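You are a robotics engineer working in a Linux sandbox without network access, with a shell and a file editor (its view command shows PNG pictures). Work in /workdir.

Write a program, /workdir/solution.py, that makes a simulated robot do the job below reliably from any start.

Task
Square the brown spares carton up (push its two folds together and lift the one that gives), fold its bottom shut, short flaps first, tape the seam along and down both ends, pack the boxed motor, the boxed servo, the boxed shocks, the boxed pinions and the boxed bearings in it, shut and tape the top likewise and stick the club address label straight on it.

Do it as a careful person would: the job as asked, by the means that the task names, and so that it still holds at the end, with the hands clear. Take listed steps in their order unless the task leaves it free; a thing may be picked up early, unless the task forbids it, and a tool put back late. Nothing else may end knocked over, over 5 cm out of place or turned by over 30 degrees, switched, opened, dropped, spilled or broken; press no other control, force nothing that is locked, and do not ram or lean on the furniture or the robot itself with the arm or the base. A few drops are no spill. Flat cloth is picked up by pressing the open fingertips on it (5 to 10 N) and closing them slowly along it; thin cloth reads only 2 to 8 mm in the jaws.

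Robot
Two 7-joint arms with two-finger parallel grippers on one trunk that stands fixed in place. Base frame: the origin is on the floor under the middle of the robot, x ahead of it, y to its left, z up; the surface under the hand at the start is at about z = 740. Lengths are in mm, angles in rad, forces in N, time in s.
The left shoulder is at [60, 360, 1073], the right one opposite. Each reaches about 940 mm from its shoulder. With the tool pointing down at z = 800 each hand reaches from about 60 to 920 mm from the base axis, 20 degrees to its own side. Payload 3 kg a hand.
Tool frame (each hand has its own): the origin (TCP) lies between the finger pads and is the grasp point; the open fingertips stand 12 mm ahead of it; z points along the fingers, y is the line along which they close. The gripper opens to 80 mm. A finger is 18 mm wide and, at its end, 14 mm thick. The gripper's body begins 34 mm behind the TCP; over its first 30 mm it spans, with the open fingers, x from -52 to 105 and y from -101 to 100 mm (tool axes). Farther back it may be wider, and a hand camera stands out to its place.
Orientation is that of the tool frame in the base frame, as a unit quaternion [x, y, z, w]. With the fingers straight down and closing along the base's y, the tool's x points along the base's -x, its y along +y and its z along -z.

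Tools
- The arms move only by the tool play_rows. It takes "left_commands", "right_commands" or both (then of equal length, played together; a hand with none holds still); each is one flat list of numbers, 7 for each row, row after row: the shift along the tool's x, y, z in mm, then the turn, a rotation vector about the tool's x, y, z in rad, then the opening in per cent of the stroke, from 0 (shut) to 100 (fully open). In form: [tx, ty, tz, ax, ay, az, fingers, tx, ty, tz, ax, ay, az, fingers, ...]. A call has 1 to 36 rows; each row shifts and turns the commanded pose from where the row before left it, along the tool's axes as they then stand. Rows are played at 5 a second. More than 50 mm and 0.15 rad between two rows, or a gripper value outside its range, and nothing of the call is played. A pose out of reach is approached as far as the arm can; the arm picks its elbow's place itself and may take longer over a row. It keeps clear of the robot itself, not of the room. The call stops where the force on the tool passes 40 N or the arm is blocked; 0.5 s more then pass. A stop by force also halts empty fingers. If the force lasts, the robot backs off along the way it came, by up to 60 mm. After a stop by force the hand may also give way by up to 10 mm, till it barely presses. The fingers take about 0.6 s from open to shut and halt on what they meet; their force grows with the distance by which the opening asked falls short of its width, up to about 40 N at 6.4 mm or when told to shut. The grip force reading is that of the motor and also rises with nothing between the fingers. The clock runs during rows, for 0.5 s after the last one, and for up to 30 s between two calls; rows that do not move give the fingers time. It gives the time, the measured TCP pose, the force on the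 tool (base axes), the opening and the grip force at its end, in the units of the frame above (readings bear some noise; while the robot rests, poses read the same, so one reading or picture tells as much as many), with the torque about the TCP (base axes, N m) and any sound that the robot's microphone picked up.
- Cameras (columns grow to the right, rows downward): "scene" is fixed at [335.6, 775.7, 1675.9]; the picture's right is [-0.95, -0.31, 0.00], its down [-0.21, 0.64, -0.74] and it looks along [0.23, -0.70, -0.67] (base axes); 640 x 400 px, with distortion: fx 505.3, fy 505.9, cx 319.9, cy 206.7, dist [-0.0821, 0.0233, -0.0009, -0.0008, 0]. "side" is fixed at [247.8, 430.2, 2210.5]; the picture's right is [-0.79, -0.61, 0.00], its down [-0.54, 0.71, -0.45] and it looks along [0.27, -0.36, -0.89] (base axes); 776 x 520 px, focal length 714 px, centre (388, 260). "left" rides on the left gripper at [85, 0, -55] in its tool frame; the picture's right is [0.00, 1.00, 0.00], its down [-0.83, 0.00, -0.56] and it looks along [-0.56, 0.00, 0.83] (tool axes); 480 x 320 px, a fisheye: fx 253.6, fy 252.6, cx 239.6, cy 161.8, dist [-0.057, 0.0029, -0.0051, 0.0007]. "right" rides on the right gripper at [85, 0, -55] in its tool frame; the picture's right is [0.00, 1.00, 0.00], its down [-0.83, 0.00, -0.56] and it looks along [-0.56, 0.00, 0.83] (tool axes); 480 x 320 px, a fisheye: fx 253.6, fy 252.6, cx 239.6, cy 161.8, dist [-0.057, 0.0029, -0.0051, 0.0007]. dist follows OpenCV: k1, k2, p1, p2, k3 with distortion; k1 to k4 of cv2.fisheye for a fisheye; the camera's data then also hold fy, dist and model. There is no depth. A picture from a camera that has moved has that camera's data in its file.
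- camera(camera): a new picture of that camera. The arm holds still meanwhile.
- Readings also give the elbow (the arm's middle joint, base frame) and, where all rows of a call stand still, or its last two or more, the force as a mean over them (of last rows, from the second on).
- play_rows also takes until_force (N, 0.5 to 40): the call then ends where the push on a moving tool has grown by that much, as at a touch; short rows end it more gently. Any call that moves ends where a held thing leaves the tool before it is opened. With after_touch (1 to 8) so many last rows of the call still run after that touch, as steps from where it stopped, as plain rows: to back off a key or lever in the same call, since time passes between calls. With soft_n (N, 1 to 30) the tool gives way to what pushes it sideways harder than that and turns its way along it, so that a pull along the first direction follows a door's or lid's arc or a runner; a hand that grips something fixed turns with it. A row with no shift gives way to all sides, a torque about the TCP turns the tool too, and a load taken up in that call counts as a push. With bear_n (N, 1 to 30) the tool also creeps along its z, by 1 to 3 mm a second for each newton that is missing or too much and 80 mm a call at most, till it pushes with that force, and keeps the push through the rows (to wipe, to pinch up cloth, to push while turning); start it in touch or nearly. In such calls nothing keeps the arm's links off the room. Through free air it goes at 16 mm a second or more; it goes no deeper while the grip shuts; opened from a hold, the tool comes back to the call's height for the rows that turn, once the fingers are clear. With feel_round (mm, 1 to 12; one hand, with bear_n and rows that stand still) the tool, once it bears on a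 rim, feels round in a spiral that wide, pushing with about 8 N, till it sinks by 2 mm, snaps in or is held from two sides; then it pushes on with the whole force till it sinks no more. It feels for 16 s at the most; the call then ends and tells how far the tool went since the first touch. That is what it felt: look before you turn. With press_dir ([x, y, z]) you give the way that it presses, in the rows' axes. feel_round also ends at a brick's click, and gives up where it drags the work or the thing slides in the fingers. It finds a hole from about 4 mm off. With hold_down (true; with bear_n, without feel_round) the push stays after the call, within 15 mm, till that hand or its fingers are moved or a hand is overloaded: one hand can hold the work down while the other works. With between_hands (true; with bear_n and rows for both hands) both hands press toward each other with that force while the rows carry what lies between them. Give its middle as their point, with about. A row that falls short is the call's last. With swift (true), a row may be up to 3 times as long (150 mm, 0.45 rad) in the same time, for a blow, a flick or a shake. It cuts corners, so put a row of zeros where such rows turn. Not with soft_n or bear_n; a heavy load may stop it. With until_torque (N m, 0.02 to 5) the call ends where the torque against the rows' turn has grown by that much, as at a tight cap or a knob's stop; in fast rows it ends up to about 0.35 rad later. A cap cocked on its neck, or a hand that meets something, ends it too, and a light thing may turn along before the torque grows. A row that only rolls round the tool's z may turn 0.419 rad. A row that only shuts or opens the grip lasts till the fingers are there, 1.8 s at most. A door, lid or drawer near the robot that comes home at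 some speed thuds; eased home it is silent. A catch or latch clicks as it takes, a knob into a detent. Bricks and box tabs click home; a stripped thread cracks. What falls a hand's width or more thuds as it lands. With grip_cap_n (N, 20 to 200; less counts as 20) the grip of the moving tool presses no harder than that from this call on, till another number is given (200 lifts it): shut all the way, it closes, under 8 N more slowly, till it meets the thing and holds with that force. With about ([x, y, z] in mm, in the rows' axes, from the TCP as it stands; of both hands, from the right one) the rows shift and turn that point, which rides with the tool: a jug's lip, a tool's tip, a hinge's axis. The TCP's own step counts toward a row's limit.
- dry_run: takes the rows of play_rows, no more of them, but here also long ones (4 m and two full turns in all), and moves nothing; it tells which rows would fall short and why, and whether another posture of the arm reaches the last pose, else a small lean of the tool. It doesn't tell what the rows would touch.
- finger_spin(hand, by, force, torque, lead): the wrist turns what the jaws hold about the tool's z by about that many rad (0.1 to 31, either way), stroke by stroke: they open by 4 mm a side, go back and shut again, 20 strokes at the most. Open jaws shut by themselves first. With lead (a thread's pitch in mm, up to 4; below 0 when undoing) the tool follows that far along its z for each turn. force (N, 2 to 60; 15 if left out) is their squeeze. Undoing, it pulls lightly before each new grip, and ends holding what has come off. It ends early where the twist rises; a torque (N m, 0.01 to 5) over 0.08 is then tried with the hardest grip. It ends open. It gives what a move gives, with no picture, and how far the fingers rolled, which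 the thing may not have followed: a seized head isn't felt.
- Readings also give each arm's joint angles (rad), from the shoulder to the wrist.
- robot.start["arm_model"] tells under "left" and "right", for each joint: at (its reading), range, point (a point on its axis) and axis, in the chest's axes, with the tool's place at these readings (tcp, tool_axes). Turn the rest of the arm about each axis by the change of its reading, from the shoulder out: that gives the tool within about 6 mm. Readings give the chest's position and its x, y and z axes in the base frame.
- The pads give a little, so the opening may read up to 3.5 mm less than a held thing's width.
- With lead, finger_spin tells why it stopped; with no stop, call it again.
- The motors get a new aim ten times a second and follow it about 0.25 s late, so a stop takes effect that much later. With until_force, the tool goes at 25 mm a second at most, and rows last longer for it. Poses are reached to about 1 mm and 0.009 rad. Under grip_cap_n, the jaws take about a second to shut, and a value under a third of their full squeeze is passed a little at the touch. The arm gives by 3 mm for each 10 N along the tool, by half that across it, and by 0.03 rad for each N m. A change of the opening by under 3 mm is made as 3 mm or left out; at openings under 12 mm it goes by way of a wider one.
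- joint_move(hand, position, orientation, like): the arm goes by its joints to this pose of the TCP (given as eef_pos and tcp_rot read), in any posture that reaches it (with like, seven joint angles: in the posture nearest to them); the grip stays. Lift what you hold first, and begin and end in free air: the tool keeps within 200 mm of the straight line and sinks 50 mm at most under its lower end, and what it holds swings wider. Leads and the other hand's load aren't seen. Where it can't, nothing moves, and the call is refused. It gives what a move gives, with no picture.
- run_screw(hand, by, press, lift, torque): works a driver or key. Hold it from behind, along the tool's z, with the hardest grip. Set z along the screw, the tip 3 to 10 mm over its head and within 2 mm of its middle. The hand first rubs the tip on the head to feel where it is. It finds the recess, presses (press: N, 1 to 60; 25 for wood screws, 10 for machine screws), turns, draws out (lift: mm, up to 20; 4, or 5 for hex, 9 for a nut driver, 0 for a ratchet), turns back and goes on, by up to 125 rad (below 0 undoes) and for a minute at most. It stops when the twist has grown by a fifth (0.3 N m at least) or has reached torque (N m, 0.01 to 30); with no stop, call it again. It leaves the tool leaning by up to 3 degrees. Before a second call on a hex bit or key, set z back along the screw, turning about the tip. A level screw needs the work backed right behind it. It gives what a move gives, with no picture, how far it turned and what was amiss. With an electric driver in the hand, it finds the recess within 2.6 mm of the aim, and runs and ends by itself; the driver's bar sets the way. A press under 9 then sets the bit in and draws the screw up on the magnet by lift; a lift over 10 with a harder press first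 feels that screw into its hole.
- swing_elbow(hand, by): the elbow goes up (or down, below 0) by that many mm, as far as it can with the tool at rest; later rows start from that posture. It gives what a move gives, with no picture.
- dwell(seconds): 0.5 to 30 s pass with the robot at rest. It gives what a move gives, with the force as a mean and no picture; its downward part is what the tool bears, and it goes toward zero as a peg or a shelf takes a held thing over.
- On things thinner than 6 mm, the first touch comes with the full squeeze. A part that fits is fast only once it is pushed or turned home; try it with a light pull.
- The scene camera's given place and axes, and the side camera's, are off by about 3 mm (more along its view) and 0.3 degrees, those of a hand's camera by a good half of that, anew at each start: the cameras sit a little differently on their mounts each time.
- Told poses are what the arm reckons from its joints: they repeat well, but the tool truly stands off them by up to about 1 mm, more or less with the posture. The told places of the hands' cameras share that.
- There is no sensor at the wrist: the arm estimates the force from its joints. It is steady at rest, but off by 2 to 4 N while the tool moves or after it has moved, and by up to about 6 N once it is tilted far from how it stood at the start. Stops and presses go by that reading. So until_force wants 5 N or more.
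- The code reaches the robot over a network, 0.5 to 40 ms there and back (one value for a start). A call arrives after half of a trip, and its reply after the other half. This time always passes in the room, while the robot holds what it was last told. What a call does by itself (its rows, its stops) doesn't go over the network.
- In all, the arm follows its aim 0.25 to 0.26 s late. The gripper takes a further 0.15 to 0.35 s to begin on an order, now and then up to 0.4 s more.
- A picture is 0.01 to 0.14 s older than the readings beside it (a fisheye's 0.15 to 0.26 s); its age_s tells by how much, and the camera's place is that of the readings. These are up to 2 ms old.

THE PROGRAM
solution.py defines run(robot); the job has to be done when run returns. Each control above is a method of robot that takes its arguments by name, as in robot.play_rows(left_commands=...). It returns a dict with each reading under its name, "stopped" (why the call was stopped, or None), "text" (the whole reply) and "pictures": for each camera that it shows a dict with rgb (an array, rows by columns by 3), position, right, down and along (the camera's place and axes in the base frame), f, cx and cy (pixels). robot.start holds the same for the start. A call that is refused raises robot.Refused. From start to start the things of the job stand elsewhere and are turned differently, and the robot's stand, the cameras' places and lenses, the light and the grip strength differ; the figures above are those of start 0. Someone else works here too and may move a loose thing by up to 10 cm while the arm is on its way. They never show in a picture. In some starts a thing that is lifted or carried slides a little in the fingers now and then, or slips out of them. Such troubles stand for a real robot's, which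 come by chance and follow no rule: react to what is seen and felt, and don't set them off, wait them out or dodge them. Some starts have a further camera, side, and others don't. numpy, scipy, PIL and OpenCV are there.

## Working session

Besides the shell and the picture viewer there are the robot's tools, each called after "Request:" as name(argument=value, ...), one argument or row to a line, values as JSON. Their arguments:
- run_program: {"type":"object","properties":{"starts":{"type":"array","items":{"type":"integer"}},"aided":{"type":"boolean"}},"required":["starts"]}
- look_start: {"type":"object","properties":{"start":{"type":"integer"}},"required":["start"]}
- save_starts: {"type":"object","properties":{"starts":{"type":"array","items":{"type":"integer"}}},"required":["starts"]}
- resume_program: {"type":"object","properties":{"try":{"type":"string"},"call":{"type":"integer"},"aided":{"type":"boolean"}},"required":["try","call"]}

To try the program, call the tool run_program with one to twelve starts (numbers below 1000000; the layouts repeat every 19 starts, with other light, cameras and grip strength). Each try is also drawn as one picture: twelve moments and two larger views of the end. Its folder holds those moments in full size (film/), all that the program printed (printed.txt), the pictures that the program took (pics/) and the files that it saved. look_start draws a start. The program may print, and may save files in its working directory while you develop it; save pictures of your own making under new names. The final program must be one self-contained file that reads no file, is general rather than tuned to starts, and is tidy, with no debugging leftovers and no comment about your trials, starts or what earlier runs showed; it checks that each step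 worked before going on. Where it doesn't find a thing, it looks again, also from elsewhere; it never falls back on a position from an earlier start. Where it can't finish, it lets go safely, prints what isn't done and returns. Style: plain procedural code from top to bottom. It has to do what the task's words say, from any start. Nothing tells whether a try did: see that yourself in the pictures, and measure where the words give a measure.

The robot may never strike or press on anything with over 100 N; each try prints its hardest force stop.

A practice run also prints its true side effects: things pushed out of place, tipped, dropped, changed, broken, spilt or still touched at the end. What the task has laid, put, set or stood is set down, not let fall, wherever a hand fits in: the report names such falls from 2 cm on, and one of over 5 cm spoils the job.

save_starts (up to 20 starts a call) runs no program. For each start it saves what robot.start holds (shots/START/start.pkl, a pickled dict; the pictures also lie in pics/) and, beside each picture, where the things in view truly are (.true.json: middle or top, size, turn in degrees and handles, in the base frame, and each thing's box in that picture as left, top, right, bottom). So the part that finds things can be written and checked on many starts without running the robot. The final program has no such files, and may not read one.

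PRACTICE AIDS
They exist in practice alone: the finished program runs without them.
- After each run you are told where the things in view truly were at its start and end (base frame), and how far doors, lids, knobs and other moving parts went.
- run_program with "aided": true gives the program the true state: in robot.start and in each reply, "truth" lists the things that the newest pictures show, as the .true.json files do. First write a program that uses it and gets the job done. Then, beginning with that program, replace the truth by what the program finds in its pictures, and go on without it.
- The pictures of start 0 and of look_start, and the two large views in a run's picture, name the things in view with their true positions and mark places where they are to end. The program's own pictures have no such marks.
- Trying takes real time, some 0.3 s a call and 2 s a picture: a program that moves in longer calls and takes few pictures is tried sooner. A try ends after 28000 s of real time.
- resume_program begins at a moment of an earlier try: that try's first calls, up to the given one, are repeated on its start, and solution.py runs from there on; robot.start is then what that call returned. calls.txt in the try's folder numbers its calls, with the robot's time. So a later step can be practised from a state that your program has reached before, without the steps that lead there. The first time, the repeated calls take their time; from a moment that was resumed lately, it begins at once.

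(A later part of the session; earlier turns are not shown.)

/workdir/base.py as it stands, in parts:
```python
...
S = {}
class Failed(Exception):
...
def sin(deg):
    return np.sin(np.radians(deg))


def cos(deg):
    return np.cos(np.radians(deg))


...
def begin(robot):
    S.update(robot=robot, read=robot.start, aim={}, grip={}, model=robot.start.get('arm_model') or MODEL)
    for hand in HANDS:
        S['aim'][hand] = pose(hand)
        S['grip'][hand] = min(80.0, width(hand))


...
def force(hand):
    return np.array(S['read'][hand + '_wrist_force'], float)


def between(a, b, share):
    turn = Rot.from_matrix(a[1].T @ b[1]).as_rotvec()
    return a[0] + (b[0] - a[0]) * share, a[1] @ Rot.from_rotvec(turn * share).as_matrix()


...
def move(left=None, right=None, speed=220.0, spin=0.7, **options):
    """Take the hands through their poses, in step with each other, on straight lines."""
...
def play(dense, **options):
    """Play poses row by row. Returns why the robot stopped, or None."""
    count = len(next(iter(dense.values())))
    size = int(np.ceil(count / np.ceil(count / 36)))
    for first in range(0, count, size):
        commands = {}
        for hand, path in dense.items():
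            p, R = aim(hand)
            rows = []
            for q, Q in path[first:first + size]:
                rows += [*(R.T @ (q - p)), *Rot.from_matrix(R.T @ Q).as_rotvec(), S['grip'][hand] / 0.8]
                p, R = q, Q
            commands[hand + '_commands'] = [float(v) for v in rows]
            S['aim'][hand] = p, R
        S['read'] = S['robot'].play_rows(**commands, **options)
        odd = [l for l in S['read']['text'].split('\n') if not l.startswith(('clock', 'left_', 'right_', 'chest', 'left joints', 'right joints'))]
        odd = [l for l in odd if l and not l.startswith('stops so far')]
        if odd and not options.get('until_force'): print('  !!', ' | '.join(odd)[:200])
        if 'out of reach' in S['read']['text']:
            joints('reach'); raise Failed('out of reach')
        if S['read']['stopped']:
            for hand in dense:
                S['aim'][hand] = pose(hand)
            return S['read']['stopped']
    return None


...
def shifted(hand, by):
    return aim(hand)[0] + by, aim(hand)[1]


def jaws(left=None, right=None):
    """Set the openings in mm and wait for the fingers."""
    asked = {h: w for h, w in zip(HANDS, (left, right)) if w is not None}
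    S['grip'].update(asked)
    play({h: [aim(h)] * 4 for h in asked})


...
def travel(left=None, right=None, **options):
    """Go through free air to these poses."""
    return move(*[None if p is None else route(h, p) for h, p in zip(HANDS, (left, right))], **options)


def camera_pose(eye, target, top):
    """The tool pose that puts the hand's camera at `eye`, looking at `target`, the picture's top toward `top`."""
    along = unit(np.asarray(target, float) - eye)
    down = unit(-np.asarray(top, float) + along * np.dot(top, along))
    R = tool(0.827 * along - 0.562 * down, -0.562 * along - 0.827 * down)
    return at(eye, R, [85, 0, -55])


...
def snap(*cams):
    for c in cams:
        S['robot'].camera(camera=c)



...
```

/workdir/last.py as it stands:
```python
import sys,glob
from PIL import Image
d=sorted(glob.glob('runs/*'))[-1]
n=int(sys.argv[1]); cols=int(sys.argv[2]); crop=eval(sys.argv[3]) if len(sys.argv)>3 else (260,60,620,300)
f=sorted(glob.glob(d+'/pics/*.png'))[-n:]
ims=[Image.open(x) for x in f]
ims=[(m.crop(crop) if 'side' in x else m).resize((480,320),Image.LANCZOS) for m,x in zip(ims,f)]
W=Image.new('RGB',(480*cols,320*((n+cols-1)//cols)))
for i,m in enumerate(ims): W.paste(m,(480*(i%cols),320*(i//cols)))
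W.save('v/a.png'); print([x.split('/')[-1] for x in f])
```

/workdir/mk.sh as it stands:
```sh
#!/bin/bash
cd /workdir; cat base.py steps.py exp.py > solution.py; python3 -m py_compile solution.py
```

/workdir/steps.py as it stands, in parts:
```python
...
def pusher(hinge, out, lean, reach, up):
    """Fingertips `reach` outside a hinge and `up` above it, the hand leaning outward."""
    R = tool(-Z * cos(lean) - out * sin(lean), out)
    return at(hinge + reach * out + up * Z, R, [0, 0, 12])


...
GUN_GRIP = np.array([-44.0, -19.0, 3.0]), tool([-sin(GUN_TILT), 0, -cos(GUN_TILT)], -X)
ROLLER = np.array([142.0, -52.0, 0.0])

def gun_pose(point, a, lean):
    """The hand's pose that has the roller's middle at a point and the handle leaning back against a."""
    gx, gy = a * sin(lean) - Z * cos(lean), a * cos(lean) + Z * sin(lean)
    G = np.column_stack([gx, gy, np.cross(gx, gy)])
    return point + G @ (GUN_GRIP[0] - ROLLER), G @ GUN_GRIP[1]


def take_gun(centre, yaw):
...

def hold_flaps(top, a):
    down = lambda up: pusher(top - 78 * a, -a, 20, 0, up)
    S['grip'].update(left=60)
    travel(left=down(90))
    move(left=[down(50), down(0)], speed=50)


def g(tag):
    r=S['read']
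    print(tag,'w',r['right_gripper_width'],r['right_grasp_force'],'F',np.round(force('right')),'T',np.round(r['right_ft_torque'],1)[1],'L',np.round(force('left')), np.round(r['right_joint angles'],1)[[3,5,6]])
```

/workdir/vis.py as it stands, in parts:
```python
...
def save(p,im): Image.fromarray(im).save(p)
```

Request:
resume_program(
  try="025_start8",
  call=47,
  aided=true,
)

```text
start 8: the program ran to its end; ended at 188 s after 23 calls; force stops 0; side effects: spares carton back bottom is still touched; carton gun is still touched; picture: runs/035_start8/film.png
truly, at the start (base frame, mm): brown spares carton middle [549.0, -82.0, 742.0], turned -92.0 degrees; boxed motor middle [483.0, 188.0, 760.0], turned 128.0 degrees; brown spares carton inside top [504.0, -81.0, 813.0], turned -92.0 degrees; boxed servo middle [605.0, 142.0, 753.0], turned -39.0 degrees; boxed shocks middle [710.0, 103.0, 751.0], turned 34.0 degrees; boxed pinions middle [419.0, 65.0, 750.0], turned -47.0 degrees; boxed bearings middle [762.0, -72.0, 752.0], turned -163.0 degrees; club address label middle [848.0, 153.0, 815.0], turned -89.0 degrees; brown spares carton back top flap middle [630.0, -225.0, 751.0], turned to 0.0 degrees (shut 90.0, open 0.0); brown spares carton right top flap middle [625.0, -255.0, 744.0], turned to -0.0 degrees (shut 90.0, open 0.0); brown spares carton back wall middle [544.0, -222.0, 751.0], turned to 178.0 degrees (shut 90.0, open 0.0); brown spares carton right wall middle [543.0, -253.0, 744.0], turned to 2.0 degrees (shut 90.0, open 0.0); red tape gun middle [674.0, -398.0, 769.0], turned 10.0 degrees; brown spares carton front top flap middle [635.0, -85.0, 742.0], turned to 0.0 degrees (shut 90.0, open 0.0); brown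 spares carton back bottom flap middle [458.0, -219.0, 751.0], turned to 0.0 degrees (shut 90.0, open 0.0); brown spares carton left top flap middle [632.0, -55.0, 748.0], turned to 0.0 degrees (shut 90.0, open 0.0)
truly, at the end (base frame, mm): brown spares carton middle [569.0, -153.0, 861.0], turned 1.0 degrees; boxed motor middle [483.0, 188.0, 760.0], turned 128.0 degrees; brown spares carton inside top [568.0, -81.0, 906.0], turned 1.0 degrees; boxed servo middle [553.0, 177.0, 753.0], turned -36.0 degrees; boxed shocks middle [710.0, 103.0, 751.0], turned 34.0 degrees; boxed pinions middle [419.0, 65.0, 750.0], turned -47.0 degrees; boxed bearings middle [762.0, -72.0, 752.0], turned -163.0 degrees; club address label middle [848.0, 153.0, 815.0], turned -89.0 degrees; brown spares carton back bottom flap middle [568.0, -45.0, 912.0], turned to 90.2 degrees (shut 90.0, open 0.0); brown spares carton back wall middle [568.0, -9.0, 861.0], turned to 90.2 degrees (shut 90.0, open 0.0); red tape gun middle [341.0, -83.0, 950.0], turned 0.0 degrees; brown spares carton left bottom flap middle [502.0, -82.0, 908.0], turned to 89.9 degrees (shut 90.0, open 0.0); brown spares carton right bottom flap middle [635.0, -80.0, 908.0], turned to 89.9 degrees (shut 90.0, open 0.0); brown spares carton front bottom flap middle [569.0, -117.0, 912.0], turned to 90.3 degrees (shut 90.0, open 0.0); brown spares carton left wall middle [467.0, -82.0, 861.0], turned to 89.8 degrees (shut 90.0, open 0.0); brown spares carton back top flap middle [568.0, -10.0, 775.0], turned to 0.9 degrees (shut 90.0, open 0.0)
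truly, parts that move: brown spares carton back top flap turns from 90 (shut) to 0 (open) degrees: 0 at the start, 0 to 1.4 on the way, 0.9 at the end; brown spares carton right top flap turns from 90 (shut) to 0 (open) degrees: -0 at the start, -0 to -0 on the way, 0 at the end; brown spares carton back wall turns from 90 (shut) to 0 (open) degrees: 178 at the start, 90.1 to 178 on the way, 90.2 at the end; brown spares carton right wall turns from 90 (shut) to 0 (open) degrees: 2 at the start, 2 to 2 on the way, 2 at the end; brown spares carton front top flap turns from 90 (shut) to 0 (open) degrees: 0 at the start, 0 to 1.3 on the way, 0.9 at the end; brown spares carton back bottom flap turns from 90 (shut) to 0 (open) degrees: 0 at the start, 0 to 90.3 on the way, 90.2 at the end; brown spares carton left top flap turns from 90 (shut) to 0 (open) degrees: 0 at the start, 0 to 0 on the way, -0 at the end; brown spares carton front bottom flap turns from 90 (shut) to 0 (open) degrees: 45.7 at the start, 45.7 to 90.3 on the way, 90.3 at the end
['stopped', 'text', 'clock', 'chest position', 'chest axes', 'truth', 'pictures', 'arm_model']
at gun w 60.0 0.0 F [1. 1. 0.] T -0.0 L [-1. -0.  0.] [ 1.8  1.  -0.2]
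grip w 22.0 24.1 F [0. 1. 1.] T -0.1 L [-1. -0.  0.] [ 1.8  1.  -0.2]
lifted w 22.0 23.3 F [-0.  1. -4.] T 0.3 L [ 0. -0.  0.] [ 1.7  1.5 -0.2]
held w 22.0 24.0 F [-0.  1. -4.] T 0.1 L [ 2.  0. 11.] [ 1.7  1.5 -0.2]
free w 21.9 24.1 F [ 0. -2. -5.] T -0.2 L [ 0. -1. 10.] [1.4 1.5 1.1]
in4 w 22.0 23.6 F [ 3. -1. -6.] T -0.7 L [-1. -1. 10.] [1.5 1.5 1. ]
  !! heard: rip
in8 w 22.0 24.1 F [ 5. -2. -5.] T -1.0 L [-3. -0. 10.] [1.5 1.5 1. ]
up w 22.0 24.4 F [ 4. -2. -6.] T -0.8 L [-3. -1. 10.] [1.6 1.5 1.1]
edge w 22.0 23.9 F [ 1. -2. -5.] T -0.2 L [ 0. -1.  9.] [1.7 1.5 0.9]
  !! heard: snap
mid w 22.0 23.5 F [ 1. -1. -4.] T -0.1 L [ 2. -1.  9.] [2.1 1.6 0.6]
  !! heard: rip
side w 21.9 24.1 F [ 0. -1. -3.] T -0.0 L [-1.  1.  7.] [2.1 1.6 0.6]
  !! heard: rip, rip, rip, rip, rip
end w 22.0 24.0 F [ 1. -1. -4.] T 0.1 L [-0.  0.  7.] [ 2.7  1.9 -0.3]
corner w 21.9 23.9 F [ 1. -0. -5.] T 0.1 L [-2.  0.  7.] [ 2.8  1.8 -0.5]
25 w 22.0 23.6 F [-2. -1. -4.] T 0.3 L [-0.  1.  6.] [ 2.8  1.7 -0.8]
50 w 22.0 24.2 F [-2. -0. -4.] T 0.3 L [1. 0. 6.] [ 2.8  1.7 -1. ]
64 w 22.0 23.9 F [-3. -0. -5.] T 0.4 L [1. 0. 6.] [ 2.8  1.6 -1. ]
```

```bash
cd /workdir; tail -1 runs/035_start8/calls.txt
cat > exp.py <<'E'
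STAGE=0
FAKE=False
def run(robot):
    begin(robot); S['grip'].update(right=0,left=60)
    top=np.array([567,-81,912.]); a=X; b=Y
    P=lambda s,up,l: gun_pose(top+s*a+(2+up)*Z,a,l)
    S['aim'].update(left=pusher(top+58*b,b,40,0,5),right=P(-109,-64,68))
    move(left=pusher(top+58*b,b,40,0,0),speed=20); g('hold')
    for i in (8.5,10,11.5,13):
        move(right=P(-116+i,-64,68),speed=30); g(i)
    move(right=P(-116+6,-64,50),speed=60); g('back'); 
    for l in (46,43,40,37,34):
        move(right=P(-116+6,-64,l),speed=25); g('lean%d'%l)
    move(right=P(-160,-60,40),speed=40); g('off')
    move(right=P(-160,30,19),speed=60); g('up')
    move(right=gun_pose(top-50*X+100*Z-200*Y,X,0),speed=120); g('away')
    move(left=shifted('left',25*Z),speed=60)
    move(left=shifted('left', 60 * Z + 60 * Y))
    q = camera_pose(top + [-215, 90, 40], top-104*X-30*Z, -Z)
    travel(left=pusher(top + 220 * Y, Y, 10, 0, 130))
    travel(left=(q[0] + 80 * Z, q[1])); move(left=q)
    snap('left')
E
./mk.sh
```

```text
70 188.0 s play_rows
```

Request:
resume_program(
  try="035_start8",
  call=70,
  aided=true,
)

```text
start 8: the program ran to its end; ended at 213 s after 20 calls; force stops 0; side effects: carton gun is still touched; picture: runs/036_start8/film.png
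truly, at the start (base frame, mm): brown spares carton middle [549.0, -82.0, 742.0], turned -92.0 degrees; boxed motor middle [483.0, 188.0, 760.0], turned 128.0 degrees; brown spares carton inside top [504.0, -81.0, 813.0], turned -92.0 degrees; boxed servo middle [605.0, 142.0, 753.0], turned -39.0 degrees; boxed shocks middle [710.0, 103.0, 751.0], turned 34.0 degrees; boxed pinions middle [419.0, 65.0, 750.0], turned -47.0 degrees; boxed bearings middle [762.0, -72.0, 752.0], turned -163.0 degrees; club address label middle [848.0, 153.0, 815.0], turned -89.0 degrees; brown spares carton back top flap middle [630.0, -225.0, 751.0], turned to 0.0 degrees (shut 90.0, open 0.0); brown spares carton right top flap middle [625.0, -255.0, 744.0], turned to -0.0 degrees (shut 90.0, open 0.0); brown spares carton back wall middle [544.0, -222.0, 751.0], turned to 178.0 degrees (shut 90.0, open 0.0); brown spares carton right wall middle [543.0, -253.0, 744.0], turned to 2.0 degrees (shut 90.0, open 0.0); red tape gun middle [674.0, -398.0, 769.0], turned 10.0 degrees; brown spares carton front top flap middle [635.0, -85.0, 742.0], turned to 0.0 degrees (shut 90.0, open 0.0); brown spares carton back bottom flap middle [458.0, -219.0, 751.0], turned to 0.0 degrees (shut 90.0, open 0.0); brown spares carton left top flap middle [632.0, -55.0, 748.0], turned to 0.0 degrees (shut 90.0, open 0.0)
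truly, at the end (base frame, mm): brown spares carton middle [570.0, -152.0, 861.0], turned 1.0 degrees; boxed motor middle [483.0, 188.0, 760.0], turned 128.0 degrees; brown spares carton inside top [569.0, -81.0, 906.0], turned 1.0 degrees; boxed servo middle [553.0, 177.0, 753.0], turned -36.0 degrees; boxed shocks middle [710.0, 103.0, 751.0], turned 34.0 degrees; boxed pinions middle [419.0, 65.0, 750.0], turned -47.0 degrees; boxed bearings middle [762.0, -72.0, 752.0], turned -163.0 degrees; club address label middle [848.0, 153.0, 815.0], turned -89.0 degrees; red tape gun middle [567.0, -282.0, 1157.0], turned 60.0 degrees; brown spares carton left bottom flap middle [502.0, -82.0, 908.0], turned to 89.8 degrees (shut 90.0, open 0.0); brown spares carton left wall middle [467.0, -82.0, 861.0], turned to 89.9 degrees (shut 90.0, open 0.0); brown spares carton back bottom flap middle [568.0, -44.0, 912.0], turned to 90.2 degrees (shut 90.0, open 0.0); brown spares carton front bottom flap middle [569.0, -117.0, 912.0], turned to 90.1 degrees (shut 90.0, open 0.0); brown spares carton back wall middle [568.0, -9.0, 861.0], turned to 90.1 degrees (shut 90.0, open 0.0); brown spares carton left top flap middle [467.0, -82.0, 779.0], turned to -0.0 degrees (shut 90.0, open 0.0); brown spares carton right bottom flap middle [635.0, -80.0, 908.0], turned to 89.8 degrees (shut 90.0, open 0.0)
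truly, parts that move: brown spares carton back top flap turns from 90 (shut) to 0 (open) degrees: 0 at the start, 0 to 1.4 on the way, 1 at the end; brown spares carton right top flap turns from 90 (shut) to 0 (open) degrees: -0 at the start, -0 to -0 on the way, 0 at the end; brown spares carton back wall turns from 90 (shut) to 0 (open) degrees: 178 at the start, 90.1 to 178 on the way, 90.1 at the end; brown spares carton right wall turns from 90 (shut) to 0 (open) degrees: 2 at the start, 2 to 2 on the way, 2 at the end; brown spares carton front top flap turns from 90 (shut) to 0 (open) degrees: 0 at the start, 0 to 1.3 on the way, 0.9 at the end; brown spares carton back bottom flap turns from 90 (shut) to 0 (open) degrees: 0 at the start, 0 to 90.3 on the way, 90.2 at the end; brown spares carton left top flap turns from 90 (shut) to 0 (open) degrees: 0 at the start, 0 to 0 on the way, -0 at the end; brown spares carton front bottom flap turns from 90 (shut) to 0 (open) degrees: 45.7 at the start, 45.7 to 90.3 on the way, 90.1 at the end
hold w 22.0 23.8 F [-3. -0. -5.] T 0.4 L [-1.  1. 16.] [ 2.8  1.6 -1. ]
8.5 w 22.0 24.1 F [-5. -0. -6.] T 0.6 L [-1.  1. 17.] [ 2.8  1.6 -1. ]
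10 w 22.0 24.4 F [-6. -1. -7.] T 0.7 L [-1.  1. 16.] [ 2.8  1.6 -1. ]
11.5 w 22.4 24.2 F [-7. -1. -7.] T 0.7 L [-1.  1. 16.] [ 2.7  1.6 -1. ]
13 w 22.4 24.0 F [-7. -1. -6.] T 0.7 L [-0.  1. 16.] [ 2.7  1.6 -1. ]
back w 22.4 24.0 F [-0. -1. -7.] T 0.0 L [ 1. -0. 14.] [ 2.7  1.7 -0.6]
lean46 w 22.4 24.2 F [-0. -1. -6.] T 0.0 L [-2.  1. 17.] [ 2.7  1.8 -0.5]
lean43 w 22.4 23.8 F [-2. -2. -7.] T 0.1 L [-1.  1. 16.] [ 2.7  1.8 -0.5]
lean40 w 22.4 23.8 F [-1. -1. -6.] T 0.1 L [-0.  0. 16.] [ 2.7  1.8 -0.4]
lean37 w 22.4 23.9 F [-4. -1. -5.] T 0.3 L [-1.  1. 16.] [ 2.7  1.8 -0.3]
lean34 w 22.4 24.2 F [-9. -1. -1.] T 0.6 L [ 0.  0. 15.] [ 2.7  1.8 -0.2]
off w 22.4 23.7 F [ 1. -1. -4.] T 0.0 L [ 0.  1. 16.] [ 2.8  1.8 -0.4]
up w 22.2 24.0 F [ 0. -0. -6.] T -0.0 L [-0.  1. 16.] [2.8 1.9 0.3]
  !! heard: snap
away w 21.9 23.7 F [ 0.  0. -7.] T -0.1 L [-1.  2. 17.] [2.2 2.  0.9]
```

```bash
cd /workdir; python3 - <<'E'
from PIL import Image
import glob
f=sorted(glob.glob('runs/036_start8/pics/*left.png'))[-1]
a=Image.open(f).rotate(180).crop((60,30,400,256)).resize((680,452),Image.LANCZOS)
f=sorted(glob.glob('runs/036_start8/film/*.png'))[-3]
b=Image.open(f); print(b.size,f)
b=b.crop((200,80,420,280)).resize((497,452),Image.LANCZOS)
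W=Image.new('RGB',(1177,452)); W.paste(a,(0,0)); W.paste(b,(680,0)); W.save('v/a.png')
E
```

```text
(640, 400) runs/036_start8/film/09_200s.png
```

View /workdir/v/a.png

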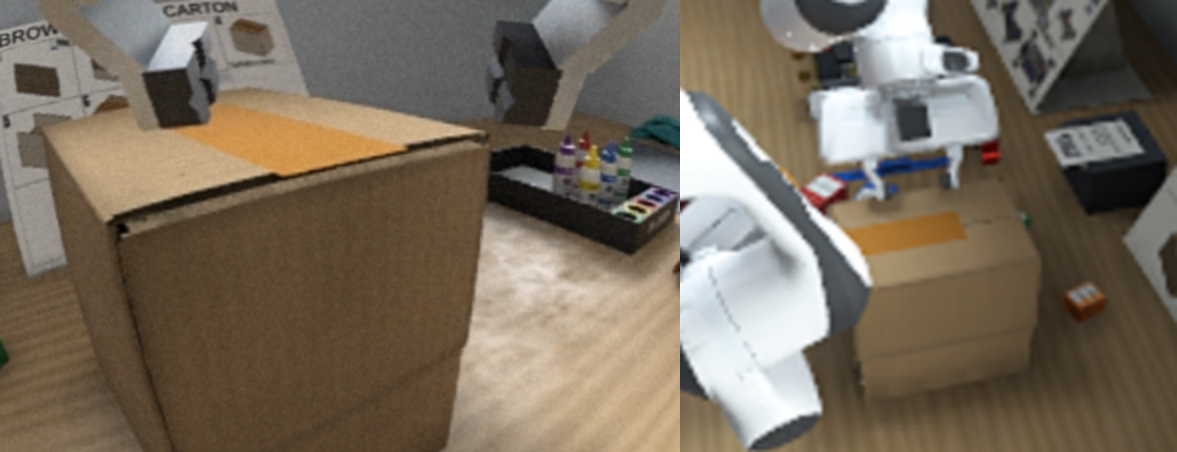

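```bash
cd /workdir; python3 - <<'E'
s=open('exp.py').read()
a=s.index("    for i in (8.5"); b=s.index("    move(right=P(-160,-60,40)")
s=s[:a]+'''    move(right=P(-116+10,-64,68),speed=30); g(64)
    for d in (58,52,46):
        move(right=P(-116+10,-d,68),speed=30); g(d)
    move(right=P(-116+6,-56,50),speed=60); g('back'); 
    for l in (42,38,34,30):
        move(right=P(-116+6,-56,l),speed=25); g('lean%d'%l)
'''+s[b:]
s+='''    move(left=(q[0]+80*Z,q[1])); travel(left=pusher(top + 220 * Y, Y, 10, 0, 130))
    q = camera_pose(top + [190, 110, 50], top+104*X-30*Z, -Z)
    travel(left=(q[0] + 80 * Z, q[1])); move(left=q)
    snap('left')
'''
open('exp.py','w').write(s)
E
./mk.sh
```

```text
(no output)
```

Request:
resume_program(
  try="035_start8",
  call=70,
  aided=true,
)

```text
start 8: the program ran to its end; ended at 220 s after 24 calls; force stops 0; side effects: carton gun is still touched; picture: runs/037_start8/film.png
truly, at the start (base frame, mm): brown spares carton middle [549.0, -82.0, 742.0], turned -92.0 degrees; boxed motor middle [483.0, 188.0, 760.0], turned 128.0 degrees; brown spares carton inside top [504.0, -81.0, 813.0], turned -92.0 degrees; boxed servo middle [605.0, 142.0, 753.0], turned -39.0 degrees; boxed shocks middle [710.0, 103.0, 751.0], turned 34.0 degrees; boxed pinions middle [419.0, 65.0, 750.0], turned -47.0 degrees; boxed bearings middle [762.0, -72.0, 752.0], turned -163.0 degrees; club address label middle [848.0, 153.0, 815.0], turned -89.0 degrees; brown spares carton back top flap middle [630.0, -225.0, 751.0], turned to 0.0 degrees (shut 90.0, open 0.0); brown spares carton right top flap middle [625.0, -255.0, 744.0], turned to -0.0 degrees (shut 90.0, open 0.0); brown spares carton back wall middle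 [544.0, -222.0, 751.0], turned to 178.0 degrees (shut 90.0, open 0.0); brown spares carton right wall middle [543.0, -253.0, 744.0], turned to 2.0 degrees (shut 90.0, open 0.0); red tape gun middle [674.0, -398.0, 769.0], turned 10.0 degrees; brown spares carton front top flap middle [635.0, -85.0, 742.0], turned to 0.0 degrees (shut 90.0, open 0.0); brown spares carton back bottom flap middle [458.0, -219.0, 751.0], turned to 0.0 degrees (shut 90.0, open 0.0); brown spares carton left top flap middle [632.0, -55.0, 748.0], turned to 0.0 degrees (shut 90.0, open 0.0)
truly, at the end (base frame, mm): brown spares carton middle [569.0, -152.0, 861.0], turned 1.0 degrees; boxed motor middle [483.0, 188.0, 760.0], turned 128.0 degrees; brown spares carton inside top [568.0, -81.0, 906.0], turned 1.0 degrees; boxed servo middle [553.0, 177.0, 753.0], turned -36.0 degrees; boxed shocks middle [710.0, 103.0, 751.0], turned 34.0 degrees; boxed pinions middle [419.0, 65.0, 750.0], turned -47.0 degrees; boxed bearings middle [762.0, -72.0, 752.0], turned -163.0 degrees; club address label middle [848.0, 153.0, 815.0], turned -89.0 degrees; red tape gun middle [566.0, -282.0, 1156.0], turned 64.0 degrees; brown spares carton right bottom flap middle [634.0, -80.0, 908.0], turned to 89.8 degrees (shut 90.0, open 0.0); brown spares carton right wall middle [670.0, -79.0, 861.0], turned to 89.9 degrees (shut 90.0, open 0.0); brown spares carton back bottom flap middle [568.0, -44.0, 912.0], turned to 90.2 degrees (shut 90.0, open 0.0); brown spares carton front bottom flap middle [569.0, -117.0, 912.0], turned to 90.1 degrees (shut 90.0, open 0.0); brown spares carton back wall middle [567.0, -9.0, 861.0], turned to 90.1 degrees (shut 90.0, open 0.0); brown spares carton right top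 flap middle [670.0, -79.0, 779.0], turned to 0.0 degrees (shut 90.0, open 0.0); brown spares carton left bottom flap middle [502.0, -81.0, 908.0], turned to 89.8 degrees (shut 90.0, open 0.0)
truly, parts that move: brown spares carton back top flap turns from 90 (shut) to 0 (open) degrees: 0 at the start, 0 to 1.1 on the way, 1.1 at the end; brown spares carton right top flap turns from 90 (shut) to 0 (open) degrees: -0 at the start, -0 to -0 on the way, 0 at the end; brown spares carton back wall turns from 90 (shut) to 0 (open) degrees: 178 at the start, 90.1 to 178 on the way, 90.1 at the end; brown spares carton right wall turns from 90 (shut) to 0 (open) degrees: 2 at the start, 2 to 89.9 on the way, 89.9 at the end; brown spares carton front top flap turns from 90 (shut) to 0 (open) degrees: 0 at the start, 0 to 0 on the way, 0 at the end; brown spares carton back bottom flap turns from 90 (shut) to 0 (open) degrees: 0 at the start, 0 to 90.2 on the way, 90.2 at the end; brown spares carton left top flap turns from 90 (shut) to 0 (open) degrees: 0 at the start, 0 to 0 on the way, -0 at the end; brown spares carton left bottom flap turns from 90 (shut) to 0 (open) degrees: 89.9 at the start, 89.8 to 89.9 on the way, 89.8 at the end
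hold w 22.0 23.8 F [-3. -0. -5.] T 0.4 L [-1.  1. 16.] [ 2.8  1.6 -1. ]
64 w 22.0 24.1 F [-6. -0. -5.] T 0.7 L [-0.  1. 16.] [ 2.8  1.6 -1. ]
58 w 22.2 24.5 F [-3. -1. -8.] T 0.6 L [-1.  1. 16.] [ 2.8  1.6 -1. ]
52 w 22.2 23.9 F [-4. -2. -8.] T 0.6 L [-1.  1. 16.] [ 2.8  1.6 -1. ]
  !! heard: snap, rip
46 w 22.2 24.0 F [-5. -2. -6.] T 0.6 L [-1.  1. 16.] [ 2.8  1.7 -0.9]
back w 22.2 24.0 F [-1. -1. -7.] T 0.1 L [-0.  1. 15.] [ 2.7  1.8 -0.6]
lean42 w 22.2 24.2 F [-1. -0. -7.] T 0.1 L [-1.  1. 17.] [ 2.7  1.8 -0.4]
  !! heard: snap
lean38 w 22.2 24.0 F [-2. -2. -6.] T 0.1 L [-1.  1. 16.] [ 2.7  1.8 -0.3]
lean34 w 22.2 23.7 F [-4. -2. -5.] T 0.5 L [-0.  1. 16.] [ 2.7  1.8 -0.2]
lean30 w 22.4 23.5 F [-10.  -0.   0.] T 0.7 L [ 0.  1. 16.] [ 2.6  1.8 -0.1]
off w 22.4 23.2 F [ 2. -1. -5.] T -0.0 L [-0.  1. 16.] [ 2.8  1.8 -0.4]
up w 22.0 24.1 F [-0. -2. -5.] T 0.1 L [-1. -0. 16.] [2.8 1.9 0.3]
away w 21.9 23.6 F [-0. -1. -5.] T -0.1 L [-2.  0. 16.] [2.2 2.  0.9]
```

```bash
cd /workdir; python3 last.py 2 2
```

```text
['113_left.png', '119_left.png']
```

View /workdir/v/a.png

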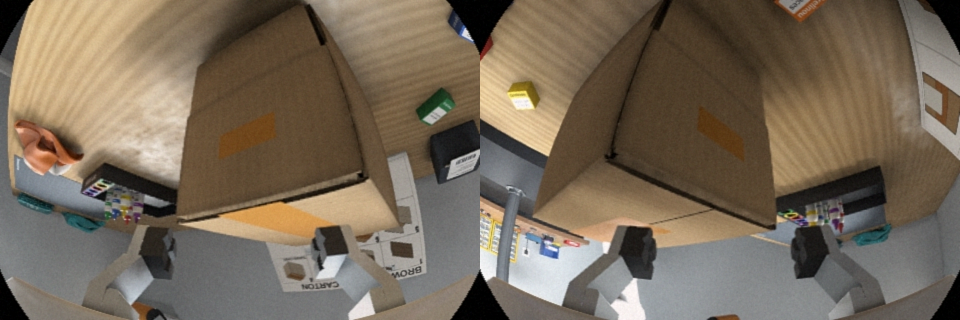

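```bash
cd /workdir
python3 - <<'E'
s=open('base.py').read()
s=s.replace("""        odd = [l for l in S['read']['text']""","""        S['heard'] += heard(S['read'])
        odd = [l for l in S['read']['text']""")
s=s.replace("S.update(robot=robot, read=robot.start,","S.update(robot=robot, read=robot.start, heard=[],")
s=s.replace("def between(a, b, share):","""def heard(reply):
    lines = [line[6:] for line in reply['text'].split('\\n') if line.startswith('heard:')]
    return [sound.strip() for line in lines for sound in line.split(',')]


def between(a, b, share):""")
s=s.replace("not l.startswith('stops so far')","not l.startswith(('stops so far','heard'))")
open('base.py','w').write(s)
E
cat > exp.py <<'E'
STAGE=0
FAKE=False
def lay(spot, normal, a, lean, press, step, most):
    """Roll on to a spot and press harder until the tape is heard to come off the roll."""
    S['heard'] = []
    while True:
        move(right=gun_pose(spot + (12 - press) * normal, a, lean), speed=40)
        g('%s %.1f %s'%(np.round(spot-S['top']),press,S['heard']))
        if 'rip' in S['heard'] or press >= most:
            return press
        press += step

def run(robot):
    begin(robot); S['grip'].update(right=80,left=80)
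    top=np.array([567,-81,912.]); a=X; b=Y; S['top']=top
    take_gun([674,-398],10)
    face=top+2*Z
    P=lambda s,up,l: gun_pose(face+s*a+up*Z,a,l)
    hold_flaps(top,a); move(left=shifted('left',-3*Z)); g('held')
    travel(right=P(135,70,-15))
    move(right=P(125,-52,-15),speed=80); g('free')
    press=6
    for d in (52,31,10):
        press=lay(face+104*a-d*Z,a,a,-15,press,2,18)
    move(right=[P(104+(12-i)*cos(t),(12-i)*sin(t),l) for t,i,l in ((0,3,-12),(30,1,-6),(60,0,0),(90,0,6))],speed=30); g('edge')
    press=2
    for s in np.arange(93.6,-100,-20.8):
        press=lay(face+s*a,Z,a,8,press,1,12)
        if abs(s-31)<5:
            move(left=shifted('left',25*Z),speed=60)
            move(left=shifted('left',50*Z+120*b-20*a))
            travel(left=pusher(top+58*b,b,40,30,60)); 
            move(left=[pusher(top+58*b,b,40,0,25),pusher(top+58*b,b,40,0,-1)],speed=40); g('side')
    short=press-2
    move(right=[P(-104-(12-short)*sin(t),(12-short)*cos(t),10+t*.68) for t in range(0,91,15)],speed=60); g('corner')
    press=short+4
    for d in (10,31,52):
        press=lay(face-104*a-d*Z,-a,a,71,press,1.5,18)
    S['heard']=[]
    move(right=P(-116+short+2,-56,50),speed=60); g('back'); 
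    for l in (44,41,38,35,32):
        move(right=P(-116+short+2,-56,l),speed=25); g('lean%d %s'%(l,S['heard']))
        if 'snap' in S['heard']: break
    move(right=P(-160,-56,40),speed=40)
    move(right=P(-160,30,19),speed=60)
    move(right=gun_pose(top-50*X+100*Z-200*Y,X,0),speed=120); g('away')
    move(left=shifted('left',25*Z),speed=60)
    move(left=shifted('left', 60 * Z + 60 * Y))
    for eye,s in (([-215,90,40],-104),([190,110,50],104)):
        q = camera_pose(top + eye, top+s*X-30*Z, -Z)
        travel(left=pusher(top + 220 * Y, Y, 10, 0, 130))
        travel(left=(q[0] + 80 * Z, q[1])); move(left=q)
        snap('left'); move(left=(q[0]+80*Z,q[1]))
E
sed -i 's/^ROLLER = np.array(\[142.0/ROLLER = np.array([140.0/' steps.py; ./mk.sh
```

```text
(no output)
```

Request:
resume_program(
  try="025_start8",
  call=47,
  aided=true,
)

```text
start 8: the program ran to its end; ended at 228 s after 66 calls; force stops 1, the hardest at 43 N; side effects: carton gun is still touched; picture: runs/038_start8/film.png
truly, at the start (base frame, mm): brown spares carton middle [549.0, -82.0, 742.0], turned -92.0 degrees; boxed motor middle [483.0, 188.0, 760.0], turned 128.0 degrees; brown spares carton inside top [504.0, -81.0, 813.0], turned -92.0 degrees; boxed servo middle [605.0, 142.0, 753.0], turned -39.0 degrees; boxed shocks middle [710.0, 103.0, 751.0], turned 34.0 degrees; boxed pinions middle [419.0, 65.0, 750.0], turned -47.0 degrees; boxed bearings middle [762.0, -72.0, 752.0], turned -163.0 degrees; club address label middle [848.0, 153.0, 815.0], turned -89.0 degrees; brown spares carton back top flap middle [630.0, -225.0, 751.0], turned to 0.0 degrees (shut 90.0, open 0.0); brown spares carton right top flap middle [625.0, -255.0, 744.0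], turned to -0.0 degrees (shut 90.0, open 0.0); brown spares carton back wall middle [544.0, -222.0, 751.0], turned to 178.0 degrees (shut 90.0, open 0.0); brown spares carton right wall middle [543.0, -253.0, 744.0], turned to 2.0 degrees (shut 90.0, open 0.0); red tape gun middle [674.0, -398.0, 769.0], turned 10.0 degrees; brown spares carton front top flap middle [635.0, -85.0, 742.0], turned to 0.0 degrees (shut 90.0, open 0.0); brown spares carton back bottom flap middle [458.0, -219.0, 751.0], turned to 0.0 degrees (shut 90.0, open 0.0); brown spares carton left top flap middle [632.0, -55.0, 748.0], turned to 0.0 degrees (shut 90.0, open 0.0)
truly, at the end (base frame, mm): brown spares carton middle [643.0, -123.0, 861.0], turned 17.0 degrees; boxed motor middle [483.0, 188.0, 760.0], turned 128.0 degrees; brown spares carton inside top [622.0, -55.0, 906.0], turned 17.0 degrees; boxed servo middle [553.0, 177.0, 753.0], turned -36.0 degrees; boxed shocks middle [710.0, 103.0, 751.0], turned 34.0 degrees; boxed pinions middle [419.0, 65.0, 750.0], turned -47.0 degrees; boxed bearings middle [762.0, -72.0, 752.0], turned -163.0 degrees; club address label middle [848.0, 153.0, 815.0], turned -89.0 degrees; red tape gun middle [568.0, -278.0, 1152.0], turned 92.0 degrees; brown spares carton right bottom flap middle [686.0, -35.0, 908.0], turned to 90.7 degrees (shut 90.0, open 0.0); brown spares carton front bottom flap middle [633.0, -89.0, 912.0], turned to 90.4 degrees (shut 90.0, open 0.0); brown spares carton back bottom flap middle [612.0, -20.0, 912.0], turned to 90.4 degrees (shut 90.0, open 0.0); brown spares carton right wall middle [720.0, -24.0, 861.0], turned to 89.8 degrees (shut 90.0, open 0.0); brown spares carton left bottom flap middle [559.0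, -74.0, 908.0], turned to 90.6 degrees (shut 90.0, open 0.0); brown spares carton back wall middle [601.0, 14.0, 861.0], turned to 90.2 degrees (shut 90.0, open 0.0); brown spares carton left wall middle [525.0, -84.0, 861.0], turned to 89.8 degrees (shut 90.0, open 0.0)
truly, parts that move: brown spares carton back top flap turns from 90 (shut) to 0 (open) degrees: 0 at the start, -0.1 to 5.8 on the way, 1.8 at the end; brown spares carton right top flap turns from 90 (shut) to 0 (open) degrees: -0 at the start, -0 to -0 on the way, 0 at the end; brown spares carton back wall turns from 90 (shut) to 0 (open) degrees: 178 at the start, 90.1 to 178 on the way, 90.2 at the end; brown spares carton right wall turns from 90 (shut) to 0 (open) degrees: 2 at the start, 2 to 89.8 on the way, 89.8 at the end; brown spares carton front top flap turns from 90 (shut) to 0 (open) degrees: 0 at the start, 0 to 1.7 on the way, 1.6 at the end; brown spares carton back bottom flap turns from 90 (shut) to 0 (open) degrees: 0 at the start, 0 to 90.5 on the way, 90.4 at the end; brown spares carton left top flap turns from 90 (shut) to 0 (open) degrees: 0 at the start, 0 to 0 on the way, -0 at the end; brown spares carton front bottom flap turns from 90 (shut) to 0 (open) degrees: 45.7 at the start, 45.7 to 90.5 on the way, 90.4 at the end
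1.] T -0.2 L [ 2. -1. 15.] [2.  1.6 0.6]
[52.  0.  2.] 7.0 [] w 21.9 23.9 F [ 2. -2. 11.] T -0.2 L [ 3. -1. 15.] [2.  1.6 0.6]
[52.  0.  2.] 8.0 [] w 21.9 24.2 F [ 2. -2. 13.] T -0.2 L [ 2. -1. 16.] [2.  1.6 0.6]
[52.  0.  2.] 9.0 [] w 21.9 24.4 F [ 2. -2. 15.] T -0.2 L [ 3. -1. 15.] [2.  1.6 0.6]
[52.  0.  2.] 10.0 [] w 22.0 24.0 F [ 2. -2. 17.] T -0.1 L [ 3. -1. 16.] [2.  1.6 0.6]
[52.  0.  2.] 11.0 [] w 22.0 24.1 F [ 1. -2. 19.] T 0.0 L [ 3. -1. 15.] [2.  1.6 0.6]
[52.  0.  2.] 12.0 [] w 21.9 23.8 F [ 2. -2. 21.] T -0.0 L [ 3. -1. 15.] [2.  1.6 0.6]
[31.  0.  2.] 12.0 ['rip'] w 22.0 23.7 F [ 4. -2. 23.] T -0.8 L [ 3. -1. 15.] [2.1 1.7 0.5]
side w 22.0 24.1 F [ 4. -1. 23.] T -0.7 L [-3.  0. 18.] [2.1 1.7 0.5]
[10.  0.  2.] 12.0 ['rip'] w 22.0 23.5 F [ 5. -2. 22.] T -0.8 L [-3.  1. 19.] [2.1 1.7 0.5]
[-10.   0.   2.] 12.0 ['rip'] w 23.0 24.4 F [ 4. -2. 23.] T -0.8 L [-3. -0. 18.] [2.2 1.7 0.5]
[-31.   0.   2.] 12.0 [] w 24.3 24.0 F [ 4. -1. 16.] T -0.9 L [-4.  1. 20.] [2.3 1.7 0.4]
[-52.   0.   2.] 12.0 ['rip'] w 24.3 23.9 F [ 4. -2. 17.] T -1.1 L [-4.  1. 19.] [2.3 1.7 0.4]
[-73.   0.   2.] 12.0 ['rip'] w 24.3 24.3 F [ 5. -1. 18.] T -1.1 L [-4.  0. 19.] [2.4 1.8 0.4]
[-94.   0.   2.] 12.0 [] w 24.3 24.3 F [ 5. -2. 20.] T -1.3 L [-4.  1. 19.] [2.5 1.8 0.4]
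corner w 22.4 24.0 F [-2. -0.  0.] T -0.4 L [-4.  2. 19.] [ 2.8  1.7 -0.9]
[-104.    0.   -8.] 14.0 [] w 23.4 23.9 F [-17.  -2.   9.] T -0.9 L [ 4.  1. 18.] [ 2.8  1.7 -0.9]
[-104.    0.   -8.] 15.5 [] w 23.2 24.2 F [-18.  -2.   8.] T -0.8 L [ 6.  0. 17.] [ 2.8  1.7 -0.9]
[-104.    0.   -8.] 17.0 [] w 23.2 24.9 F [-19.  -3.   9.] T -0.9 L [ 7.  1. 17.] [ 2.8  1.7 -0.9]
[-104.    0.   -8.] 18.5 [] w 23.2 23.6 F [-21.  -2.   9.] T -0.8 L [ 8.  1. 16.] [ 2.8  1.7 -0.9]
[-104.    0.  -29.] 18.5 [] w 25.5 24.2 F [-20.  -4.  13.] T -1.7 L [ 7.  3. 17.] [ 2.8  1.7 -1. ]
[-104.    0.  -50.] 18.5 [] w 27.6 23.7 F [-21.  -6.  15.] T -2.5 L [ 7.  3. 16.] [ 2.8  1.6 -1.1]
back w 29.4 24.6 F [-23.  -9.  21.] T -2.5 L [ 8.  4. 14.] [ 2.7  1.7 -0.6]
lean44 [] w 30.0 23.6 F [-26. -11.  27.] T -2.8 L [ 7.  6. 15.] [ 2.7  1.8 -0.5]
  !! stopped in row 2 (right hand): the force on the tool passed its limit at 43 N (the readings are from after the stop); the commanded pose is now the measured one
lean41 [] w 23.9 24.0 F [ 0. -2. -4.] T 0.0 L [ 1. -1.  6.] [ 2.7  1.8 -0.5]
lean38 ['snap'] w 24.1 24.1 F [-1. -2. -6.] T 0.1 L [ 0. -0.  4.] [ 2.6  1.8 -0.3]
away w 21.9 24.1 F [-1. -1. -6.] T -0.1 L [-1. -0.  6.] [2.2 2.  0.9]
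```

```bash
cd /workdir; python3 last.py 2 2
```

```text
['131_left.png', '136_left.png']
```

View /workdir/v/a.png

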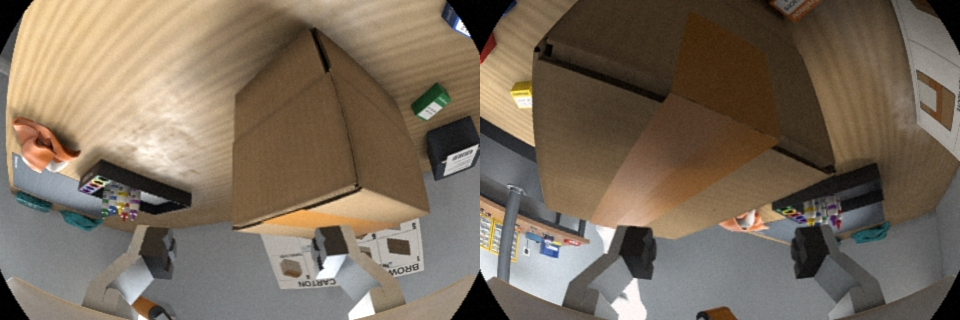

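```bash
cd /workdir; head -24 runs/038_start8/printed.txt | cut -c1-100
```

```text
at gun w 60.0 0.0 F [1. 1. 0.] T -0.0 L [-1. -0.  0.] [ 1.8  1.  -0.2]
grip w 22.0 24.1 F [0. 1. 1.] T -0.1 L [-1. -0.  0.] [ 1.8  1.  -0.2]
lifted w 22.0 23.3 F [-0.  1. -4.] T 0.3 L [ 0. -0.  0.] [ 1.7  1.5 -0.2]
held w 22.0 24.0 F [-0.  1. -4.] T 0.1 L [ 0.  1. 16.] [ 1.7  1.5 -0.2]
free w 21.9 23.7 F [ 0. -2. -4.] T -0.2 L [ 1. -0. 15.] [1.4 1.5 1.1]
[104.   0. -50.] 6.0 ['rip'] w 22.0 23.8 F [ 6. -1. -5.] T -0.9 L [ 0.  0. 15.] [1.5 1.5 1. ]
[104.   0. -29.] 6.0 [] w 22.0 24.3 F [ 3. -2. -7.] T -0.8 L [-0. -0. 15.] [1.5 1.5 1. ]
[104.   0. -29.] 8.0 ['rip'] w 22.0 24.4 F [ 4. -2. -6.] T -0.9 L [-1.  0. 15.] [1.5 1.5 1. ]
[104.   0.  -8.] 8.0 [] w 22.0 23.7 F [ 5. -2. -8.] T -0.9 L [-1.  0. 16.] [1.5 1.5 1. ]
[104.   0.  -8.] 10.0 ['rip'] w 22.0 23.9 F [ 6. -1. -6.] T -0.9 L [-2.  0. 15.] [1.6 1.5 1. ]
edge w 22.0 24.2 F [ 2. -1. -5.] T -0.1 L [ 2. -0. 16.] [1.8 1.6 0.7]
[94.  0.  2.] 2.0 ['rip'] w 22.0 24.2 F [ 2. -2. -3.] T -0.1 L [ 2. -0. 16.] [1.8 1.6 0.6]
[73.  0.  2.] 2.0 ['rip'] w 22.0 24.1 F [ 2. -1.  2.] T -0.2 L [ 2. -1. 15.] [1.9 1.6 0.6]
[52.  0.  2.] 2.0 [] w 22.0 23.7 F [ 2. -2.  2.] T -0.2 L [ 2. -1. 16.] [2.  1.6 0.6]
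[52.  0.  2.] 3.0 [] w 22.0 23.6 F [ 2. -2.  4.] T -0.2 L [ 2. -1. 16.] [2.  1.6 0.6]
[52.  0.  2.] 4.0 [] w 22.0 23.8 F [ 2. -2.  6.] T -0.2 L [ 2. -1. 16.] [2.  1.6 0.6]
[52.  0.  2.] 5.0 [] w 22.0 23.8 F [ 2. -3.  9.] T -0.1 L [ 2. -1. 16.] [2.  1.6 0.6]
[52.  0.  2.] 6.0 [] w 21.9 23.1 F [ 3. -2. 11.] T -0.2 L [ 2. -1. 15.] [2.  1.6 0.6]
[52.  0.  2.] 7.0 [] w 21.9 23.9 F [ 2. -2. 11.] T -0.2 L [ 3. -1. 15.] [2.  1.6 0.6]
[52.  0.  2.] 8.0 [] w 21.9 24.2 F [ 2. -2. 13.] T -0.2 L [ 2. -1. 16.] [2.  1.6 0.6]
[52.  0.  2.] 9.0 [] w 21.9 24.4 F [ 2. -2. 15.] T -0.2 L [ 3. -1. 15.] [2.  1.6 0.6]
[52.  0.  2.] 10.0 [] w 22.0 24.0 F [ 2. -2. 17.] T -0.1 L [ 3. -1. 16.] [2.  1.6 0.6]
[52.  0.  2.] 11.0 [] w 22.0 24.1 F [ 1. -2. 19.] T 0.0 L [ 3. -1. 15.] [2.  1.6 0.6]
[52.  0.  2.] 12.0 [] w 21.9 23.8 F [ 2. -2. 21.] T -0.0 L [ 3. -1. 15.] [2.  1.6 0.6]
```

```bash
cd /workdir
python3 - <<'E'
s=open('steps.py').read()
a=s.index('def hold_flaps'); b=s.index('def g(tag)')
s=s[:a]+'''def put_gun(grip):
    travel(right=(grip[0] + 200 * Z, grip[1]))
    move(right=(grip[0] + 40 * Z, grip[1]), speed=150)
    move(right=(grip[0] + 0.5 * Z, grip[1]), speed=40); g('down')
    jaws(right=60)
    move(right=(grip[0] + 200 * Z, grip[1]))


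def tape_wall(edge, out, a, lean, depths, press):
    """Roll along an end wall, pressing harder at each stretch until the tape is heard to come off the roll."""
    for depth in depths:
        S['heard'] = []
        for _ in range(8):
            move(right=gun_pose(edge - depth * Z + (12 - press) * out, a, lean), speed=40); g('%d %.1f %s' % (depth, press, S['heard']))
            if 'rip' in S['heard']:
                break
            press += 1.5
        else:
            raise Failed('the tape does not take on an end wall')


def tape(top, a):
    b = np.cross(Z, a)
    face = top + 2 * Z
    roller = lambda along, up, lean: gun_pose(face + along * a + up * Z, a, lean)
    across = lambda up: pusher(top - 78 * a, -a, 20, 0, up)
    beside = lambda reach, up: pusher(top + 58 * b, b, 40, reach, up)
    S['grip'].update(left=60)
    travel(left=across(90))
    move(left=[across(50), across(-3)], speed=50)
    travel(right=roller(135, 70, -15))
    move(right=roller(125, -52, -15), speed=80)
    tape_wall(face + 104 * a, a, a, -15, (52, 31, 10), 6)
    move(right=[roller(104 + 13 * cos(t), 13 * sin(t), t / 4.5 - 15) for t in range(0, 91, 30)] + [roller(92, 16, 5)], speed=40)
    S['heard'], free, up = [], force('right')[2], 14.0
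    for _ in range(8):
        move(right=roller(90, up, 5), speed=20); g('top %.1f' % up)
        push = force('right')[2] - free
        up -= np.clip((9 - push) / 2.4, -3, 2.5)
        if push > 5:
            break
    move(right=roller(25, up, 5), speed=40); g('mid %s' % S['heard'])
    move(left=shifted('left', 25 * Z), speed=60)
    move(left=shifted('left', 50 * Z + 120 * b - 20 * a))
    travel(left=beside(30, 60))
    move(left=[beside(0, 25), beside(0, -1)], speed=40)
    move(right=roller(-98, up, 5), speed=40); g('end %s' % S['heard'])
    radius = up + 3.5
    move(right=[roller(-104 - radius * sin(t), radius * cos(t), 5 + t * 0.73) for t in range(0, 91, 15)], speed=80); g('corner')
    tape_wall(face - 104 * a, -a, a, 71, (10, 31, 52), 18 - radius)
    S['heard'] = []
    move(right=roller(-102 - radius, -56, 50), speed=60)
    for lean in range(44, 28, -3):
        move(right=roller(-102 - radius, -56, lean), speed=25); g('lean %d %s' % (lean, S['heard']))
        if 'snap' in S['heard']:
            break
    move(right=roller(-145, -56, 40), speed=50)
    move(right=roller(-145, 50, 20), speed=120)
    move(left=shifted('left', 25 * Z), speed=60)
    move(left=shifted('left', 60 * Z + 100 * b))


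'''+s[b:]
open('steps.py','w').write(s)
E
cat > exp.py <<'E'
STAGE=0
FAKE=False
def run(robot):
    begin(robot); S['grip'].update(right=80,left=80)
    top=np.array([567,-81,912.]); a=X; b=Y; S['top']=top
    grip=take_gun([674,-398],10)
    tape(top,a)
    put_gun(grip)
    for eye,s in (([-215,90,40],-104),([190,110,50],104)):
        q = camera_pose(top + eye, top+s*X-30*Z, -Z)
        travel(left=pusher(top + 220 * Y, Y, 10, 0, 130))
        travel(left=(q[0] + 80 * Z, q[1])); move(left=q)
        snap('left'); move(left=(q[0]+80*Z,q[1]))
    travel(left=pusher(top + 220 * Y, Y, 10, 0, 130))
E
./mk.sh; python3 fake.py 8 2>&1 | grep -v "^[0-9a-z].* w " | tail -5
```

```text
    tape_wall(face + 104 * a, a, a, -15, (52, 31, 10), 6)
    ~~~~~~~~~^^^^^^^^^^^^^^^^^^^^^^^^^^^^^^^^^^^^^^^^^^^^
  File "solution.py", line 407, in tape_wall
    raise Failed('the tape does not take on an end wall')
<run_path>.Failed: the tape does not take on an end wall
```

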